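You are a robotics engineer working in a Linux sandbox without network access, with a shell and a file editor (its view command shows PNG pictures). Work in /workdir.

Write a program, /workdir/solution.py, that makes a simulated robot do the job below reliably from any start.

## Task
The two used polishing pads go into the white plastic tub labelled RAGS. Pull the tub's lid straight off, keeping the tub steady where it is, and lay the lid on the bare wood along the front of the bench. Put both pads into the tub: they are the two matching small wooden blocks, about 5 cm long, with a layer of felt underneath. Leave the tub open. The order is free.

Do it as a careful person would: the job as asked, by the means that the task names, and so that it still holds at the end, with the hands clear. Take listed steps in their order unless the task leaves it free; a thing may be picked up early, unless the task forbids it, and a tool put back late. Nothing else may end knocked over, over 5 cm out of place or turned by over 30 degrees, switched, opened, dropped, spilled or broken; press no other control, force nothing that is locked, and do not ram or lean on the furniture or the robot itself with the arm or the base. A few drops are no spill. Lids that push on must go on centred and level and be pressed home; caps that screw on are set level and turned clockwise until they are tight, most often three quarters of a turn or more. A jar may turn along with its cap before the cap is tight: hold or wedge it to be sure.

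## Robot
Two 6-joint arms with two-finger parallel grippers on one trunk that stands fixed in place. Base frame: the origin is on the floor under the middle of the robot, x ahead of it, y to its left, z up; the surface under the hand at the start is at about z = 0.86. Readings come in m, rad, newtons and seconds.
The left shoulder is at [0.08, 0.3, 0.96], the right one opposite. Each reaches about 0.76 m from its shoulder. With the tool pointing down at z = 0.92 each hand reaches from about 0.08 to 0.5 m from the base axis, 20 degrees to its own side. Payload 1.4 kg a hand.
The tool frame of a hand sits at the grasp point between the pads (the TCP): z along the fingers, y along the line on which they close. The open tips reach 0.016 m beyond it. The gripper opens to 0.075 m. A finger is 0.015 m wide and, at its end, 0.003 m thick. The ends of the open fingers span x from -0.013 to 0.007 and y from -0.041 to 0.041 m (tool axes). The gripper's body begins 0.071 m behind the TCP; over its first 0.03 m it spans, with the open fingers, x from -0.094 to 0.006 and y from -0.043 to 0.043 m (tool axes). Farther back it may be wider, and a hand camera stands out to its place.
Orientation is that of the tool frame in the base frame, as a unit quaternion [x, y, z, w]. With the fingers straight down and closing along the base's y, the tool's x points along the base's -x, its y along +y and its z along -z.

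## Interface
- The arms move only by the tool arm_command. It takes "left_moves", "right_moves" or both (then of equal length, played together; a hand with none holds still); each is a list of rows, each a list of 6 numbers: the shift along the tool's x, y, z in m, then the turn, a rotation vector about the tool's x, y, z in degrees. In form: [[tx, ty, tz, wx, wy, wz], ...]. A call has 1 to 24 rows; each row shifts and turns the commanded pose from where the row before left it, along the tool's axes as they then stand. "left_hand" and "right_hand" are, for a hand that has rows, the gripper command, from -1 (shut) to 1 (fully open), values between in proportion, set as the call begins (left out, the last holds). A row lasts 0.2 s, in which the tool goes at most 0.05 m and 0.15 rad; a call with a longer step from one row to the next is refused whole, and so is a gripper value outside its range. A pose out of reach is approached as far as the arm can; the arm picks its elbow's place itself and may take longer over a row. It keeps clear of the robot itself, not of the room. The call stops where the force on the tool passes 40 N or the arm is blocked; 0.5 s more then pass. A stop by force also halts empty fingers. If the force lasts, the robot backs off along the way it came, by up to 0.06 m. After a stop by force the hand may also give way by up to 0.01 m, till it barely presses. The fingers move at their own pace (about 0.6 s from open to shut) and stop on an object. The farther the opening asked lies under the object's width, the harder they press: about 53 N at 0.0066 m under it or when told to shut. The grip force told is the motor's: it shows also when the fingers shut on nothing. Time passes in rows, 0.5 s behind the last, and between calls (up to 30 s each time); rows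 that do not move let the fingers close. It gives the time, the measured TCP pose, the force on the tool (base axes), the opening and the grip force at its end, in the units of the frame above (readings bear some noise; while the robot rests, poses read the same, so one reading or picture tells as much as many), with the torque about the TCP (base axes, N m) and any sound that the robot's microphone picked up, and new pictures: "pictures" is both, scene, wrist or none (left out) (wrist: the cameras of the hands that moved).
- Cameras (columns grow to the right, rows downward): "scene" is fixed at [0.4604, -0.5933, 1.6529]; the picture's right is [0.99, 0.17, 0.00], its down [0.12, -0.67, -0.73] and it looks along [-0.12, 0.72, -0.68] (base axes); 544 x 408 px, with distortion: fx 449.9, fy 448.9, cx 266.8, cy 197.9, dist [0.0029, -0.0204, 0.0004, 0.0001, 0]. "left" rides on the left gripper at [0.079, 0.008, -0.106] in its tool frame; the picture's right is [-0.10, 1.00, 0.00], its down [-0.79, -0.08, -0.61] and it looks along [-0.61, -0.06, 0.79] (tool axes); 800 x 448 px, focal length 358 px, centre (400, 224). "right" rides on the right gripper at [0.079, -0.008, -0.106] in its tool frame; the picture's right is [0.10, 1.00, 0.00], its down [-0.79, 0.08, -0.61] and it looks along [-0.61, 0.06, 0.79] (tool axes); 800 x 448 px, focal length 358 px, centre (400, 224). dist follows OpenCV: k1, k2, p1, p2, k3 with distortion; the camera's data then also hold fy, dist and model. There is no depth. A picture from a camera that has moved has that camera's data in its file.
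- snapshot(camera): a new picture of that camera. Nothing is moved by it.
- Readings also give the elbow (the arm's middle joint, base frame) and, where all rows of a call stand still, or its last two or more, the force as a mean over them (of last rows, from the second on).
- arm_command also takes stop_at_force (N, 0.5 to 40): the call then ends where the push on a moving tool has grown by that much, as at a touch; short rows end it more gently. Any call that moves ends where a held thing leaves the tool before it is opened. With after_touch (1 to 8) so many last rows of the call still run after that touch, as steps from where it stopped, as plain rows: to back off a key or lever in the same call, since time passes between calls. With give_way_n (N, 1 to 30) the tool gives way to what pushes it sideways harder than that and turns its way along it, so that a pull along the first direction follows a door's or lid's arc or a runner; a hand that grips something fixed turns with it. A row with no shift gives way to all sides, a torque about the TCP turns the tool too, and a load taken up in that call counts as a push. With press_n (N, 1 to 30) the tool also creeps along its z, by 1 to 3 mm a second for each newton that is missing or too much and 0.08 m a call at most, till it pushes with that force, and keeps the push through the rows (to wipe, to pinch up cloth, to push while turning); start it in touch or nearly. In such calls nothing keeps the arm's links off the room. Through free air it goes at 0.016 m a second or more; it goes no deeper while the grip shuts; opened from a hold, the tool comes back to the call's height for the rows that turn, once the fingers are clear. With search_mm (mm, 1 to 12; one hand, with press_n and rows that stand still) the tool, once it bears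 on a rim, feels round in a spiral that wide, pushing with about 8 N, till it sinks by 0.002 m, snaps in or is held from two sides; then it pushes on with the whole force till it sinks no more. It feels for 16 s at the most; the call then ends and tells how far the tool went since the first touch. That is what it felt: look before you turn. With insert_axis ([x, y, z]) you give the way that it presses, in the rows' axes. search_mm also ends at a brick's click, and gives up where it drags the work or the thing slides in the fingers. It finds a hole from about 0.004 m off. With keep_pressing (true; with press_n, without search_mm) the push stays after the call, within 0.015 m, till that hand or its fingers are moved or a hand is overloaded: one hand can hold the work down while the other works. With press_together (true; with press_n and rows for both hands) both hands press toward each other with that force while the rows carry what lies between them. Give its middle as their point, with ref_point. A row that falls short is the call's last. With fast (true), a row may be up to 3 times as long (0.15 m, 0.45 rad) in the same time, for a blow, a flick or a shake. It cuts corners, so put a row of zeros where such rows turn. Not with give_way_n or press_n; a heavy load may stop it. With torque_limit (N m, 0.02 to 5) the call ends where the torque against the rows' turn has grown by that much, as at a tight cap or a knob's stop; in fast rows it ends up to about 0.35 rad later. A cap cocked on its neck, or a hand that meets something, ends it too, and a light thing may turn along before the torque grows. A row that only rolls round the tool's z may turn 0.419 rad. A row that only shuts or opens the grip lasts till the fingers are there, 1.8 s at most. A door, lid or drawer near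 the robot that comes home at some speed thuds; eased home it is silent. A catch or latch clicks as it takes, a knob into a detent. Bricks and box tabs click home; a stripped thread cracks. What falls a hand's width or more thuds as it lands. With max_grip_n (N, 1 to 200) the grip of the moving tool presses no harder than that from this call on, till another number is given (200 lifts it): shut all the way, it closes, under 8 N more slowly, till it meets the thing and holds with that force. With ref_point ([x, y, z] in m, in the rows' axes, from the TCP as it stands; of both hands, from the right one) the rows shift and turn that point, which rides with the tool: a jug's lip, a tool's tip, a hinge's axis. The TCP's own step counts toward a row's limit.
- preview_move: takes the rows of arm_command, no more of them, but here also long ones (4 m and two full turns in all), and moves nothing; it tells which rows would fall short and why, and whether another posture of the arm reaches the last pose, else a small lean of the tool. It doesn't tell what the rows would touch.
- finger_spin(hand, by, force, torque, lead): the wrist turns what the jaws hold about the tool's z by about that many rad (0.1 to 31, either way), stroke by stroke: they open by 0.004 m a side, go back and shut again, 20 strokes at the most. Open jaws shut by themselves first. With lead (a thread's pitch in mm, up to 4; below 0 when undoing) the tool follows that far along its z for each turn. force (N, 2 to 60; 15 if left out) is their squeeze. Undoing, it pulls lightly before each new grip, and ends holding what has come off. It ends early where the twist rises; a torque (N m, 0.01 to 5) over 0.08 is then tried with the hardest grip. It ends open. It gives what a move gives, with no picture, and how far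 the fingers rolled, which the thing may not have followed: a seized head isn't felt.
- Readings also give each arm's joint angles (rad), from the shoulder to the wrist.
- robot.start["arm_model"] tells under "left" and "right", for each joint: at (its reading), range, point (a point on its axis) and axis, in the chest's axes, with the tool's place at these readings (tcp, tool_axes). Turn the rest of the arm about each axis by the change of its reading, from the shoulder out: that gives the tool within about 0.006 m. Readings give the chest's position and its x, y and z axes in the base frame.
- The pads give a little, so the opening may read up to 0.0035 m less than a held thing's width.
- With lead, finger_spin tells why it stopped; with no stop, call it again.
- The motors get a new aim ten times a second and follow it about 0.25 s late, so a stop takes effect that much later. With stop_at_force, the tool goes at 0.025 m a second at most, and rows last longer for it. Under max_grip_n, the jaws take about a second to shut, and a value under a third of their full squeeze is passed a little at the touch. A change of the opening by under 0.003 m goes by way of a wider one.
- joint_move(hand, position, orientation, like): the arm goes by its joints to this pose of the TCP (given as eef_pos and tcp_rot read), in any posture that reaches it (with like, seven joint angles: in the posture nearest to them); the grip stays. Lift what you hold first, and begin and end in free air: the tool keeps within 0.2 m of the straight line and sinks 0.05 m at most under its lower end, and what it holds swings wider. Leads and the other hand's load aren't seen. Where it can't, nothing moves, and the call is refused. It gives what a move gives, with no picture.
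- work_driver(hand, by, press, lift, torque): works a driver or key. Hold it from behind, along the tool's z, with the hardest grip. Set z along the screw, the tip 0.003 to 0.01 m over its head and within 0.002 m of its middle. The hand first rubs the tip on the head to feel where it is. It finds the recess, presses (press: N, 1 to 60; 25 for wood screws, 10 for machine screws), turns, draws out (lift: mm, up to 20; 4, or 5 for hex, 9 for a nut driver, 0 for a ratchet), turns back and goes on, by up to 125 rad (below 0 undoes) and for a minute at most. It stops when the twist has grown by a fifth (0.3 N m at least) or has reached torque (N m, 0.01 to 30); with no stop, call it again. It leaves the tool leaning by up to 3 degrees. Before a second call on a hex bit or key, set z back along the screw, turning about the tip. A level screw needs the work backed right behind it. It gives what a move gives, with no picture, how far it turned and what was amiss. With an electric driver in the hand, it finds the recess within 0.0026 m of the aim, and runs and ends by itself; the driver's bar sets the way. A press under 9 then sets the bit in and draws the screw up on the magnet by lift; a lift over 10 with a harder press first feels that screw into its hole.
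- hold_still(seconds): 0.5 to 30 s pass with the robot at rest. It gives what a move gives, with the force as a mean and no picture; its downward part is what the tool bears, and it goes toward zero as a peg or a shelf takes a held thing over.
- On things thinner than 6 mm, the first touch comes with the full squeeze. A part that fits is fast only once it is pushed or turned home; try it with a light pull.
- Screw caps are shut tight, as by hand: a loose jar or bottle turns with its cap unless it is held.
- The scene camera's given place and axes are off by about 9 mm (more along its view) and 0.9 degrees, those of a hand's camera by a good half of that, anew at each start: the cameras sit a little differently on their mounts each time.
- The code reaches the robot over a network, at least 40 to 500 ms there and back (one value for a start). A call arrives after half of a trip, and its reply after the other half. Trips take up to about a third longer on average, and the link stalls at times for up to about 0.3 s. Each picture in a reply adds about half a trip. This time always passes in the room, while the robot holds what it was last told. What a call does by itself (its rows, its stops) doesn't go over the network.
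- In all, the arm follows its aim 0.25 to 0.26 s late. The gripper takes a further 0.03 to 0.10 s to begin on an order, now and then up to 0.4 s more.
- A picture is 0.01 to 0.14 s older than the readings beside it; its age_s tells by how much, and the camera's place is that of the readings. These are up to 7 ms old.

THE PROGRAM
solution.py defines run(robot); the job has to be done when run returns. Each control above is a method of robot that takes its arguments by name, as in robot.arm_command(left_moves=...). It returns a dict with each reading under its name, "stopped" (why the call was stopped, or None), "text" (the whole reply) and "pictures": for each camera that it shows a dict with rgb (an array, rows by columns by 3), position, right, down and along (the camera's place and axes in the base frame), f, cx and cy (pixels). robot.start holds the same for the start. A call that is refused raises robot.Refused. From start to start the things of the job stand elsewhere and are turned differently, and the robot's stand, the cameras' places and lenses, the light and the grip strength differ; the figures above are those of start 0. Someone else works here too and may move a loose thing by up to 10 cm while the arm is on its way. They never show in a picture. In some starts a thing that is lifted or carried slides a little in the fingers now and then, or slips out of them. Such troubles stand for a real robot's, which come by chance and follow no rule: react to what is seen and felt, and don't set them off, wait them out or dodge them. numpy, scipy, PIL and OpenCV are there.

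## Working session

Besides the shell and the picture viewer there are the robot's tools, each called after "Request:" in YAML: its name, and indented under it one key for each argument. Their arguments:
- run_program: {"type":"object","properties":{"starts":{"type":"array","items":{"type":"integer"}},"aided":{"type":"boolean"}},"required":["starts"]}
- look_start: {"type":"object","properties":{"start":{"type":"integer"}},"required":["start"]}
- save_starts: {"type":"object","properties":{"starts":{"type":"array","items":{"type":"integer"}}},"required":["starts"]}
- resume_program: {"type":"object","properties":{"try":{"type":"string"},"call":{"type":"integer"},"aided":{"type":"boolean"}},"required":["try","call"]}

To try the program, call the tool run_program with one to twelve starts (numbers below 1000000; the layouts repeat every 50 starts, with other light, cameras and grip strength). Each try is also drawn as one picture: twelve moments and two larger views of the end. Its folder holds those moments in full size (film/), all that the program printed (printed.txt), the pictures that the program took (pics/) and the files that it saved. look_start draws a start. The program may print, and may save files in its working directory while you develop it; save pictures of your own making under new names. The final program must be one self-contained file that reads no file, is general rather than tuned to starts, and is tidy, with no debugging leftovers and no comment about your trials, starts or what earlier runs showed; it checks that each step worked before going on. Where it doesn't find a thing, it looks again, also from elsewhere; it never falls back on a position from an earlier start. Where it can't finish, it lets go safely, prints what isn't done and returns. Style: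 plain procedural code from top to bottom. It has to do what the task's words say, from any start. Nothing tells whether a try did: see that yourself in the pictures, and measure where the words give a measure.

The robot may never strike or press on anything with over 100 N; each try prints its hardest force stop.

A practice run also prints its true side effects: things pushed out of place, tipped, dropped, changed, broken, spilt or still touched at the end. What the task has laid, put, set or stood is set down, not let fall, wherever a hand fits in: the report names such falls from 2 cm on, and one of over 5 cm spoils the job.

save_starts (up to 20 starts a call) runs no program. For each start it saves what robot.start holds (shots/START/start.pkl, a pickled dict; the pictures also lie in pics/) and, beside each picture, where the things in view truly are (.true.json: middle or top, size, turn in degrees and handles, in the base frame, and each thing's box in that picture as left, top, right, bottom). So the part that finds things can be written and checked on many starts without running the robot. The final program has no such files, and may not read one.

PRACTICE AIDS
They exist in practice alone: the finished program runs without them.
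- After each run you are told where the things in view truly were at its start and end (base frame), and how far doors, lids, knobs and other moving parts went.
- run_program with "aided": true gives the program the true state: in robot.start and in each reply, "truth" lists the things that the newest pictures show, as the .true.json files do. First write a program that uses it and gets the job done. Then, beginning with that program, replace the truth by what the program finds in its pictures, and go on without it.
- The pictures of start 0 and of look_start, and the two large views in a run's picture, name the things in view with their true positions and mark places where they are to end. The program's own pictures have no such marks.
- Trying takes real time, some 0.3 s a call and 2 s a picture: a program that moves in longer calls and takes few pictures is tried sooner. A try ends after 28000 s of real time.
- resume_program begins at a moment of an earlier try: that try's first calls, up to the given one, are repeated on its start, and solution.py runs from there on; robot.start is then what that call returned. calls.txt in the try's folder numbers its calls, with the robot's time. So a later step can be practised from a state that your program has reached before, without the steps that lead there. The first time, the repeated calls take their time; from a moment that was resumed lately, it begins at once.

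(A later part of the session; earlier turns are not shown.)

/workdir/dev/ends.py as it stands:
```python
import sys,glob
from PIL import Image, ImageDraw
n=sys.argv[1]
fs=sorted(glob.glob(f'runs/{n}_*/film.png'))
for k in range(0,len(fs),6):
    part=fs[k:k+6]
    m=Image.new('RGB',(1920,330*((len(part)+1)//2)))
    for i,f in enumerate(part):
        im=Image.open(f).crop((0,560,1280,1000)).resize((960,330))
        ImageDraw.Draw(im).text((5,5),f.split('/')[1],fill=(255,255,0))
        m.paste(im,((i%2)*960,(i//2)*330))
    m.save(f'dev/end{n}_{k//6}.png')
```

Request:
run_program:
  starts: [327,328,329,330,331,332,333,334,335,336,337,374]

```text
start 327: the program ran to its end; ended at 242 s after 120 calls; force stops 0; side effects: none; picture: runs/133_start327/film.png
truly, at the start (base frame, m): white tub middle [0.564, 0.064, 0.935], turned -101.0 degrees; felt oil pad middle [0.523, -0.092, 0.874], turned 165.0 degrees; felt wax pad middle [0.591, -0.125, 0.874], turned 82.0 degrees; oil dish middle [0.695, 0.23, 0.874], turned -90.0 degrees; white tub lid middle [0.564, 0.064, 1.014], turned -101.0 degrees; sanding block middle [0.715, 0.32, 0.878], turned -2.0 degrees; guitar bridge middle [0.695, -0.165, 0.869], turned -10.0 degrees; pickup selector switch middle [0.75, -0.334, 0.967], turned to -0.0 degrees (shut -22.0, open 22.0); steel screw dish middle [0.695, -0.065, 0.872], turned -90.0 degrees; practice fingerboard middle [0.745, 0.515, 0.875], turned -90.0 degrees
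truly, at the end (base frame, m): white tub middle [0.568, 0.066, 0.935], turned -101.0 degrees; bench front strip top [0.505, -0.6, 0.86], turned -90.0 degrees; white tub lid middle [0.505, 0.278, 0.863], turned -145.0 degrees
truly, parts that move: pickup selector switch turns from -22 (shut) to 22 (open) degrees: -0 at the start, -0 to -0 on the way, -0 at the end; low E tuning key turns from 0 (shut) to 360 (open) degrees: -0 at the start, -0 to -0 on the way, -0 at the end; D tuning key turns from 0 (shut) to 360 (open) degrees: -0 at the start, -0 to -0 on the way, -0 at the end; A tuning key turns from 0 (shut) to 360 (open) degrees: -0 at the start, -0 to -0 on the way, -0 at the end

start 328: the program ran to its end; ended at 255 s after 119 calls; force stops 0; side effects: none; picture: runs/133_start328/film.png
truly, at the start (base frame, m): white tub middle [0.526, 0.101, 0.935], turned 10.0 degrees; felt oil pad middle [0.516, -0.067, 0.874], turned 119.0 degrees; felt wax pad middle [0.413, -0.082, 0.874], turned 34.0 degrees; white tub lid middle [0.526, 0.101, 1.014], turned 10.0 degrees; sanding block middle [0.715, 0.27, 0.878], turned -2.0 degrees; oil dish middle [0.695, 0.18, 0.874], turned -90.0 degrees; practice fingerboard middle [0.745, 0.465, 0.875], turned -90.0 degrees; bone nut blank middle [0.735, 0.095, 0.866], turned -82.0 degrees; fret hammer middle [0.775, 0.375, 0.87], turned 0.0 degrees; D tuning key middle [0.799, 0.165, 0.905], turned to -0.0 degrees (shut 0.0, open 360.0); A tuning key middle [0.799, 0.13, 0.914], turned to -0.0 degrees (shut 0.0, open 360.0)
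truly, at the end (base frame, m): white tub middle [0.529, 0.11, 0.935], turned 8.0 degrees; bench front strip top [0.505, -0.65, 0.86], turned -90.0 degrees; white tub lid middle [0.506, -0.257, 0.863], turned -91.0 degrees
truly, parts that move: D tuning key turns from 0 (shut) to 360 (open) degrees: -0 at the start, -0 to -0 on the way, -0 at the end; A tuning key turns from 0 (shut) to 360 (open) degrees: -0 at the start, -0 to -0 on the way, -0 at the end; first new fret slides from 0 (shut) to 2 (open) mm: 0 at the start, 0 to 0 on the way, 0 at the end; pickup selector switch turns from -22 (shut) to 22 (open) degrees: -0 at the start, -0 to -0 on the way, -0 at the end; second new fret slides from 0 (shut) to 2 (open) mm: 0 at the start, 0 to 0 on the way, 0 at the end; low E tuning key turns from 0 (shut) to 360 (open) degrees: -0 at the start, -0 to -0 on the way, -0 at the end

start 329: the program ran to its end; ended at 252 s after 118 calls; force stops 0; side effects: none; picture: runs/133_start329/film.png
truly, at the start (base frame, m): white tub middle [0.513, 0.145, 0.935], turned 93.0 degrees; felt oil pad middle [0.406, -0.235, 0.874], turned 159.0 degrees; felt wax pad middle [0.443, -0.111, 0.874], turned -76.0 degrees; white tub lid middle [0.513, 0.145, 1.014], turned 93.0 degrees; practice fingerboard middle [0.695, 0.465, 0.875], turned -90.0 degrees
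truly, at the end (base frame, m): white tub middle [0.513, 0.151, 0.935], turned 92.0 degrees; bench front strip top [0.455, -0.65, 0.86], turned -90.0 degrees; felt oil pad middle [0.523, 0.145, 0.906], turned -135.0 degrees; felt wax pad middle [0.521, 0.158, 0.878], turned -64.0 degrees; white tub lid middle [0.436, 0.389, 0.863], turned 46.0 degrees
truly, parts that move: first new fret slides from 0 (shut) to 2 (open) mm: 0 at the start, 0 to 0 on the way, 0 at the end; second new fret slides from 0 (shut) to 2 (open) mm: 0 at the start, 0 to 0 on the way, 0 at the end; low E tuning key turns from 0 (shut) to 360 (open) degrees: -0 at the start, -0 to -0 on the way, -0 at the end; A tuning key turns from 0 (shut) to 360 (open) degrees: -0 at the start, -0 to -0 on the way, -0 at the end; D tuning key turns from 0 (shut) to 360 (open) degrees: -0 at the start, -0 to -0 on the way, -0 at the end; pickup selector switch turns from -22 (shut) to 22 (open) degrees: -0 at the start, -0 to -0 on the way, -0 at the end

start 330: the program ran to its end; ended at 248 s after 124 calls; force stops 0; side effects: none; picture: runs/133_start330/film.png
truly, at the start (base frame, m): white tub middle [0.455, 0.147, 0.935], turned 76.0 degrees; felt oil pad middle [0.456, -0.092, 0.874], turned -20.0 degrees; felt wax pad middle [0.412, -0.252, 0.874], turned 151.0 degrees; white tub lid middle [0.455, 0.147, 1.014], turned 76.0 degrees; sanding block middle [0.665, 0.27, 0.878], turned -2.0 degrees; practice fingerboard middle [0.695, 0.465, 0.875], turned -90.0 degrees
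truly, at the end (base frame, m): white tub middle [0.462, 0.152, 0.935], turned 79.0 degrees; bench front strip top [0.455, -0.65, 0.86], turned -90.0 degrees; white tub lid middle [0.447, -0.407, 0.863], turned 0.0 degrees
truly, parts that move: D tuning key turns from 0 (shut) to 360 (open) degrees: -0 at the start, -0 to -0 on the way, -0 at the end; A tuning key turns from 0 (shut) to 360 (open) degrees: -0 at the start, -0 to -0 on the way, -0 at the end; low E tuning key turns from 0 (shut) to 360 (open) degrees: -0 at the start, -0 to -0 on the way, -0 at the end; pickup selector switch turns from -22 (shut) to 22 (open) degrees: -0 at the start, -0 to -0 on the way, -0 at the end
Setback: the right camera does not show the pad where it was expected.

start 331: the program ran to its end; ended at 231 s after 104 calls; force stops 0; side effects: none; picture: runs/133_start331/film.png
truly, at the start (base frame, m): white tub middle [0.511, 0.144, 0.935], turned 122.0 degrees; felt oil pad middle [0.519, -0.284, 0.874], turned 30.0 degrees; felt wax pad middle [0.553, -0.049, 0.874], turned 162.0 degrees; white tub lid middle [0.511, 0.144, 1.014], turned 122.0 degrees; guitar bridge middle [0.695, -0.215, 0.869], turned -10.0 degrees; sanding block middle [0.715, 0.27, 0.878], turned -2.0 degrees; oil dish middle [0.695, 0.18, 0.874], turned -90.0 degrees; steel screw dish middle [0.695, -0.115, 0.872], turned -90.0 degrees; green buffing compound bar middle [0.753, -0.268, 0.871], turned -84.0 degrees; practice fingerboard middle [0.745, 0.465, 0.875], turned -90.0 degrees; bone nut blank middle [0.735, 0.095, 0.866], turned -82.0 degrees; fret hammer middle [0.775, 0.375, 0.87], turned 0.0 degrees; old toothbrush middle [0.765, -0.12, 0.871], turned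 -88.0 degrees; D tuning key middle [0.799, 0.165, 0.905], turned to -0.0 degrees (shut 0.0, open 360.0); A tuning key middle [0.799, 0.13, 0.914], turned to -0.0 degrees (shut 0.0, open 360.0)
truly, at the end (base frame, m): white tub middle [0.515, 0.148, 0.935], turned 122.0 degrees; bench front strip top [0.505, -0.65, 0.86], turned -90.0 degrees; felt wax pad middle [0.53, 0.134, 0.89], turned 105.0 degrees; white tub lid middle [0.521, -0.436, 0.863], turned 2.0 degrees
truly, parts that move: D tuning key turns from 0 (shut) to 360 (open) degrees: -0 at the start, -0 to -0 on the way, -0 at the end; A tuning key turns from 0 (shut) to 360 (open) degrees: -0 at the start, -0 to -0 on the way, -0 at the end; low E tuning key turns from 0 (shut) to 360 (open) degrees: -0 at the start, -0 to -0 on the way, -0 at the end; high E tuning key turns from 0 (shut) to 360 (open) degrees: 0 at the start, 0 to 0 on the way, 0 at the end; B tuning key turns from 0 (shut) to 360 (open) degrees: 0 at the start, 0 to 0 on the way, 0 at the end; pickup selector switch turns from -22 (shut) to 22 (open) degrees: -0 at the start, -0 to -0 on the way, -0 at the end; bass thumbwheel turns from 0 (shut) to 360 (open) degrees: 0 at the start, 0 to 0 on the way, 0 at the end; first new fret slides from 0 (shut) to 2 (open) mm: 0 at the start, 0 to 0 on the way, 0 at the end

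start 332: the program ran to its end; ended at 299 s after 144 calls; force stops 0; side effects: none; picture: runs/133_start332/film.png
truly, at the start (base frame, m): white tub middle [0.54, 0.14, 0.935], turned 146.0 degrees; felt oil pad middle [0.533, -0.1, 0.874], turned -165.0 degrees; felt wax pad middle [0.421, -0.174, 0.874], turned 167.0 degrees; white tub lid middle [0.54, 0.14, 1.014], turned 146.0 degrees; sanding block middle [0.715, 0.27, 0.878], turned -2.0 degrees; oil dish middle [0.695, 0.18, 0.874], turned -90.0 degrees; pickup screw middle [0.688, -0.115, 0.869], turned -77.0 degrees; steel screw dish middle [0.695, -0.115, 0.872], turned -90.0 degrees; practice fingerboard middle [0.745, 0.465, 0.875], turned -90.0 degrees; bone nut blank middle [0.735, 0.095, 0.866], turned -82.0 degrees; fret hammer middle [0.775, 0.375, 0.87], turned 0.0 degrees; old toothbrush middle [0.765, -0.12, 0.871], turned -88.0 degrees; D tuning key middle [0.799, 0.165, 0.905], turned to -0.0 degrees (shut 0.0, open 360.0); A tuning key middle [0.799, 0.13, 0.914], turned to -0.0 degrees (shut 0.0, open 360.0)
truly, at the end (base frame, m): white tub middle [0.544, 0.148, 0.935], turned 145.0 degrees; bench front strip top [0.505, -0.65, 0.86], turned -90.0 degrees; felt oil pad middle [0.559, 0.152, 0.88], turned -7.0 degrees; felt wax pad middle [0.551, 0.117, 0.88], turned 156.0 degrees; white tub lid middle [0.5, -0.313, 0.863], turned 88.0 degrees; first new fret middle [0.667, 0.465, 0.894], slid to 0.0 (shut 0.0, open 0.002)
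truly, parts that move: D tuning key turns from 0 (shut) to 360 (open) degrees: -0 at the start, -0 to -0 on the way, -0 at the end; A tuning key turns from 0 (shut) to 360 (open) degrees: -0 at the start, -0 to -0 on the way, -0 at the end; first new fret slides from 0 (shut) to 2 (open) mm: 0 at the start, 0 to 0 on the way, 0 at the end; low E tuning key turns from 0 (shut) to 360 (open) degrees: -0 at the start, -0 to -0 on the way, -0 at the end; second new fret slides from 0 (shut) to 2 (open) mm: 0 at the start, 0 to 0 on the way, 0 at the end; third new fret slides from 0 (shut) to 2 (open) mm: 0 at the start, 0 to 0 on the way, 0 at the end; G tuning key turns from 0 (shut) to 360 (open) degrees: 0 at the start, 0 to 0 on the way, 0 at the end; B tuning key turns from 0 (shut) to 360 (open) degrees: 0 at the start, 0 to 0 on the way, 0 at the end
Setback: the right camera does not show the pad where it was expected.

start 333: the program ran to its end; ended at 216 s after 106 calls; force stops 0; side effects: none; picture: runs/133_start333/film.png
truly, at the start (base frame, m): white tub middle [0.506, 0.122, 0.935], turned -131.0 degrees; felt oil pad middle [0.555, -0.107, 0.874], turned -104.0 degrees; felt wax pad middle [0.432, -0.154, 0.874], turned 136.0 degrees; white tub lid middle [0.506, 0.122, 1.014], turned -131.0 degrees; sanding block middle [0.715, 0.27, 0.878], turned -2.0 degrees; oil dish middle [0.695, 0.18, 0.874], turned -90.0 degrees; steel screw dish middle [0.695, -0.115, 0.872], turned -90.0 degrees; practice fingerboard middle [0.745, 0.465, 0.875], turned -90.0 degrees; bone nut blank middle [0.735, 0.095, 0.866], turned -82.0 degrees; fret hammer middle [0.775, 0.375, 0.87], turned 0.0 degrees
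truly, at the end (base frame, m): white tub middle [0.51, 0.128, 0.935], turned -131.0 degrees; bench front strip top [0.505, -0.65, 0.86], turned -90.0 degrees; white tub lid middle [0.511, -0.295, 0.863], turned 179.0 degrees
truly, parts that move: low E tuning key turns from 0 (shut) to 360 (open) degrees: -0 at the start, -0 to -0 on the way, -0 at the end; D tuning key turns from 0 (shut) to 360 (open) degrees: -0 at the start, -0 to -0 on the way, -0 at the end; A tuning key turns from 0 (shut) to 360 (open) degrees: -0 at the start, -0 to -0 on the way, -0 at the end; pickup selector switch turns from -22 (shut) to 22 (open) degrees: -0 at the start, -0 to -0 on the way, -0 at the end; high E tuning key turns from 0 (shut) to 360 (open) degrees: 0 at the start, 0 to 0 on the way, 0 at the end; B tuning key turns from 0 (shut) to 360 (open) degrees: 0 at the start, 0 to 0 on the way, 0 at the end; G tuning key turns from 0 (shut) to 360 (open) degrees: 0 at the start, 0 to 0 on the way, 0 at the end

start 334: the program ran to its end; ended at 242 s after 128 calls; force stops 0; side effects: none; picture: runs/133_start334/film.png
truly, at the start (base frame, m): white tub middle [0.506, 0.094, 0.935], turned 111.0 degrees; felt oil pad middle [0.547, -0.096, 0.874], turned -139.0 degrees; felt wax pad middle [0.5, -0.182, 0.874], turned 88.0 degrees; white tub lid middle [0.506, 0.094, 1.014], turned 111.0 degrees; guitar bridge middle [0.695, -0.215, 0.869], turned -10.0 degrees; sanding block middle [0.715, 0.27, 0.878], turned -2.0 degrees; oil dish middle [0.695, 0.18, 0.874], turned -90.0 degrees; steel screw dish middle [0.695, -0.115, 0.872], turned -90.0 degrees; green buffing compound bar middle [0.753, -0.268, 0.871], turned -84.0 degrees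; practice fingerboard middle [0.745, 0.465, 0.875], turned -90.0 degrees; bone nut blank middle [0.735, 0.095, 0.866], turned -82.0 degrees; fret hammer middle [0.775, 0.375, 0.87], turned 0.0 degrees; old toothbrush middle [0.765, -0.12, 0.871], turned -88.0 degrees; D tuning key middle [0.799, 0.165, 0.905], turned to -0.0 degrees (shut 0.0, open 360.0); A tuning key middle [0.799, 0.13, 0.914], turned to -0.0 degrees (shut 0.0, open 360.0)
truly, at the end (base frame, m): white tub middle [0.507, 0.099, 0.935], turned 109.0 degrees; bench front strip top [0.505, -0.65, 0.86], turned -90.0 degrees; felt oil pad middle [0.5, 0.125, 0.89], turned 86.0 degrees; white tub lid middle [0.513, -0.333, 0.863], turned 2.0 degrees
truly, parts that move: D tuning key turns from 0 (shut) to 360 (open) degrees: -0 at the start, -0 to -0 on the way, -0 at the end; A tuning key turns from 0 (shut) to 360 (open) degrees: -0 at the start, -0 to -0 on the way, -0 at the end; low E tuning key turns from 0 (shut) to 360 (open) degrees: -0 at the start, -0 to -0 on the way, -0 at the end; high E tuning key turns from 0 (shut) to 360 (open) degrees: 0 at the start, 0 to 0 on the way, 0 at the end; pickup selector switch turns from -22 (shut) to 22 (open) degrees: -0 at the start, -0 to -0 on the way, -0 at the end; B tuning key turns from 0 (shut) to 360 (open) degrees: 0 at the start, 0 to 0 on the way, 0 at the end; G tuning key turns from 0 (shut) to 360 (open) degrees: 0 at the start, 0 to 0 on the way, 0 at the end

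start 335: the program ran to its end; ended at 261 s after 125 calls; force stops 0; side effects: none; picture: runs/133_start335/film.png
truly, at the start (base frame, m): white tub middle [0.535, 0.128, 0.935], turned 14.0 degrees; felt oil pad middle [0.446, -0.111, 0.874], turned 115.0 degrees; felt wax pad middle [0.407, -0.205, 0.874], turned -30.0 degrees; white tub lid middle [0.535, 0.128, 1.014], turned 14.0 degrees; first new fret middle [0.667, 0.515, 0.894], slid to 0.0 (shut 0.0, open 0.002); practice fingerboard middle [0.745, 0.515, 0.875], turned -90.0 degrees
truly, at the end (base frame, m): white tub middle [0.544, 0.137, 0.935], turned 12.0 degrees; bench front strip top [0.505, -0.6, 0.86], turned -90.0 degrees; felt oil pad middle [0.584, 0.127, 0.89], turned 80.0 degrees; white tub lid middle [0.508, -0.383, 0.863], turned -90.0 degrees
truly, parts that move: first new fret slides from 0 (shut) to 2 (open) mm: 0 at the start, 0 to 0 on the way, 0 at the end; low E tuning key turns from 0 (shut) to 360 (open) degrees: -0 at the start, -0 to -0 on the way, -0 at the end; A tuning key turns from 0 (shut) to 360 (open) degrees: -0 at the start, -0 to -0 on the way, -0 at the end; D tuning key turns from 0 (shut) to 360 (open) degrees: -0 at the start, -0 to -0 on the way, -0 at the end; pickup selector switch turns from -22 (shut) to 22 (open) degrees: -0 at the start, -0 to -0 on the way, -0 at the end; second new fret slides from 0 (shut) to 2 (open) mm: 0 at the start, 0 to 0 on the way, 0 at the end; third new fret slides from 0 (shut) to 2 (open) mm: 0 at the start, 0 to 0 on the way, 0 at the end

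start 336: the program ran to its end; ended at 231 s after 117 calls; force stops 0; side effects: none; picture: runs/133_start336/film.png
truly, at the start (base frame, m): white tub middle [0.514, 0.146, 0.935], turned -15.0 degrees; felt oil pad middle [0.586, -0.193, 0.874], turned -119.0 degrees; felt wax pad middle [0.425, 0.005, 0.874], turned -45.0 degrees; white tub lid middle [0.514, 0.146, 1.014], turned -15.0 degrees; oil dish middle [0.695, 0.23, 0.874], turned -90.0 degrees; sanding block middle [0.715, 0.32, 0.878], turned -2.0 degrees; guitar bridge middle [0.695, -0.165, 0.869], turned -10.0 degrees; pickup selector switch middle [0.75, -0.334, 0.967], turned to -0.0 degrees (shut -22.0, open 22.0); green buffing compound bar middle [0.753, -0.218, 0.871], turned -84.0 degrees; bone nut blank middle [0.735, 0.145, 0.866], turned -82.0 degrees; steel screw dish middle [0.695, -0.065, 0.872], turned -90.0 degrees; practice fingerboard middle [0.745, 0.515, 0.875], turned -90.0 degrees; D tuning key middle [0.799, 0.215, 0.905], turned to -0.0 degrees (shut 0.0, open 360.0); fret hammer middle [0.775, 0.425, 0.87], turned 0.0 degrees; A tuning key middle [0.799, 0.18, 0.914], turned to -0.0 degrees (shut 0.0, open 360.0); low E tuning key middle [0.799, 0.145, 0.922], turned to -0.0 degrees (shut 0.0, open 360.0)
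truly, at the end (base frame, m): white tub middle [0.52, 0.149, 0.935], turned -14.0 degrees; bench front strip top [0.505, -0.6, 0.86], turned -90.0 degrees; felt wax pad middle [0.545, 0.132, 0.88], turned 13.0 degrees; white tub lid middle [0.509, -0.354, 0.863], turned -91.0 degrees
truly, parts that move: pickup selector switch turns from -22 (shut) to 22 (open) degrees: -0 at the start, -0 to -0 on the way, -0 at the end; D tuning key turns from 0 (shut) to 360 (open) degrees: -0 at the start, -0 to -0 on the way, -0 at the end; A tuning key turns from 0 (shut) to 360 (open) degrees: -0 at the start, -0 to -0 on the way, -0 at the end; low E tuning key turns from 0 (shut) to 360 (open) degrees: -0 at the start, -0 to -0 on the way, -0 at the end; first new fret slides from 0 (shut) to 2 (open) mm: 0 at the start, 0 to 0 on the way, 0 at the end; B tuning key turns from 0 (shut) to 360 (open) degrees: 0 at the start, 0 to 0 on the way, 0 at the end; high E tuning key turns from 0 (shut) to 360 (open) degrees: 0 at the start, 0 to 0 on the way, 0 at the end; bass thumbwheel turns from 0 (shut) to 360 (open) degrees: 0 at the start, 0 to 0 on the way, 0 at the end

start 337: the program ran to its end; ended at 272 s after 122 calls; force stops 0; side effects: none; picture: runs/133_start337/film.png
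truly, at the start (base frame, m): white tub middle [0.544, 0.194, 0.935], turned 75.0 degrees; felt oil pad middle [0.585, -0.14, 0.874], turned -140.0 degrees; felt wax pad middle [0.451, -0.057, 0.874], turned 164.0 degrees; white tub lid middle [0.544, 0.194, 1.014], turned 75.0 degrees; guitar bridge middle [0.695, -0.215, 0.869], turned -10.0 degrees; sanding block middle [0.715, 0.27, 0.878], turned -2.0 degrees; oil dish middle [0.695, 0.18, 0.874], turned -90.0 degrees; steel screw dish middle [0.695, -0.115, 0.872], turned -90.0 degrees; green buffing compound bar middle [0.753, -0.268, 0.871], turned -84.0 degrees; pickup selector switch middle [0.75, -0.384, 0.967], turned to -0.0 degrees (shut -22.0, open 22.0); practice fingerboard middle [0.745, 0.465, 0.875], turned -90.0 degrees; bone nut blank middle [0.735, 0.095, 0.866], turned -82.0 degrees; fret hammer middle [0.775, 0.375, 0.87], turned 0.0 degrees; old toothbrush middle [0.765, -0.12, 0.871], turned -88.0 degrees; D tuning key middle [0.799, 0.165, 0.905], turned to -0.0 degrees (shut 0.0, open 360.0); A tuning key middle [0.799, 0.13, 0.914], turned to -0.0 degrees (shut 0.0, open 360.0)
truly, at the end (base frame, m): white tub middle [0.546, 0.199, 0.935], turned 76.0 degrees; bench front strip top [0.505, -0.65, 0.86], turned -90.0 degrees; felt wax pad middle [0.556, 0.172, 0.878], turned -124.0 degrees; white tub lid middle [0.505, -0.289, 0.863], turned 69.0 degrees
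truly, parts that move: pickup selector switch turns from -22 (shut) to 22 (open) degrees: -0 at the start, -0 to -0 on the way, -0 at the end; D tuning key turns from 0 (shut) to 360 (open) degrees: -0 at the start, -0 to -0 on the way, -0 at the end; A tuning key turns from 0 (shut) to 360 (open) degrees: -0 at the start, -0 to -0 on the way, -0 at the end; low E tuning key turns from 0 (shut) to 360 (open) degrees: -0 at the start, -0 to -0 on the way, -0 at the end; first new fret slides from 0 (shut) to 2 (open) mm: 0 at the start, 0 to 0 on the way, 0 at the end; second new fret slides from 0 (shut) to 2 (open) mm: 0 at the start, 0 to 0 on the way, 0 at the end; third new fret slides from 0 (shut) to 2 (open) mm: 0 at the start, 0 to 0 on the way, 0 at the end; bass thumbwheel turns from 0 (shut) to 360 (open) degrees: 0 at the start, 0 to 0 on the way, 0 at the end
Setback: the right camera does not show the pad where it was expected.

start 374: the program ran to its end; ended at 216 s after 106 calls; force stops 0; side effects: none; picture: runs/133_start374/film.png
truly, at the start (base frame, m): white tub middle [0.525, 0.17, 0.935], turned -139.0 degrees; felt oil pad middle [0.58, -0.203, 0.874], turned 86.0 degrees; felt wax pad middle [0.469, -0.132, 0.874], turned 104.0 degrees; white tub lid middle [0.525, 0.17, 1.014], turned -139.0 degrees; guitar bridge middle [0.695, -0.165, 0.869], turned -10.0 degrees; green buffing compound bar middle [0.753, -0.218, 0.871], turned -84.0 degrees; steel screw dish middle [0.695, -0.065, 0.872], turned -90.0 degrees; practice fingerboard middle [0.745, 0.515, 0.875], turned -90.0 degrees
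truly, at the end (base frame, m): white tub middle [0.533, 0.175, 0.935], turned -138.0 degrees; bench front strip top [0.505, -0.6, 0.86], turned -90.0 degrees; white tub lid middle [0.511, -0.341, 0.863], turned 173.0 degrees
truly, parts that move: low E tuning key turns from 0 (shut) to 360 (open) degrees: -0 at the start, -0 to -0 on the way, -0 at the end; D tuning key turns from 0 (shut) to 360 (open) degrees: -0 at the start, -0 to -0 on the way, -0 at the end; first new fret slides from 0 (shut) to 2 (open) mm: 0 at the start, 0 to 0 on the way, 0 at the end; second new fret slides from 0 (shut) to 2 (open) mm: 0 at the start, 0 to 0 on the way, 0 at the end; A tuning key turns from 0 (shut) to 360 (open) degrees: -0 at the start, -0 to -0 on the way, -0 at the end; pickup selector switch turns from -22 (shut) to 22 (open) degrees: -0 at the start, -0 to -0 on the way, -0 at the end; bass thumbwheel turns from 0 (shut) to 360 (open) degrees: 0 at the start, 0 to 0 on the way, 0 at the end
```

```bash
cd /workdir && python3 dev/ends.py 133; ls dev/end133*; cat runs/133_start*/printed.txt
```

```text
dev/end133_0.png
dev/end133_1.png
Setback: the right camera does not show the pad where it was expected.
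Setback: the right camera does not show the pad where it was expected.
Setback: the right camera does not show the pad where it was expected.
```

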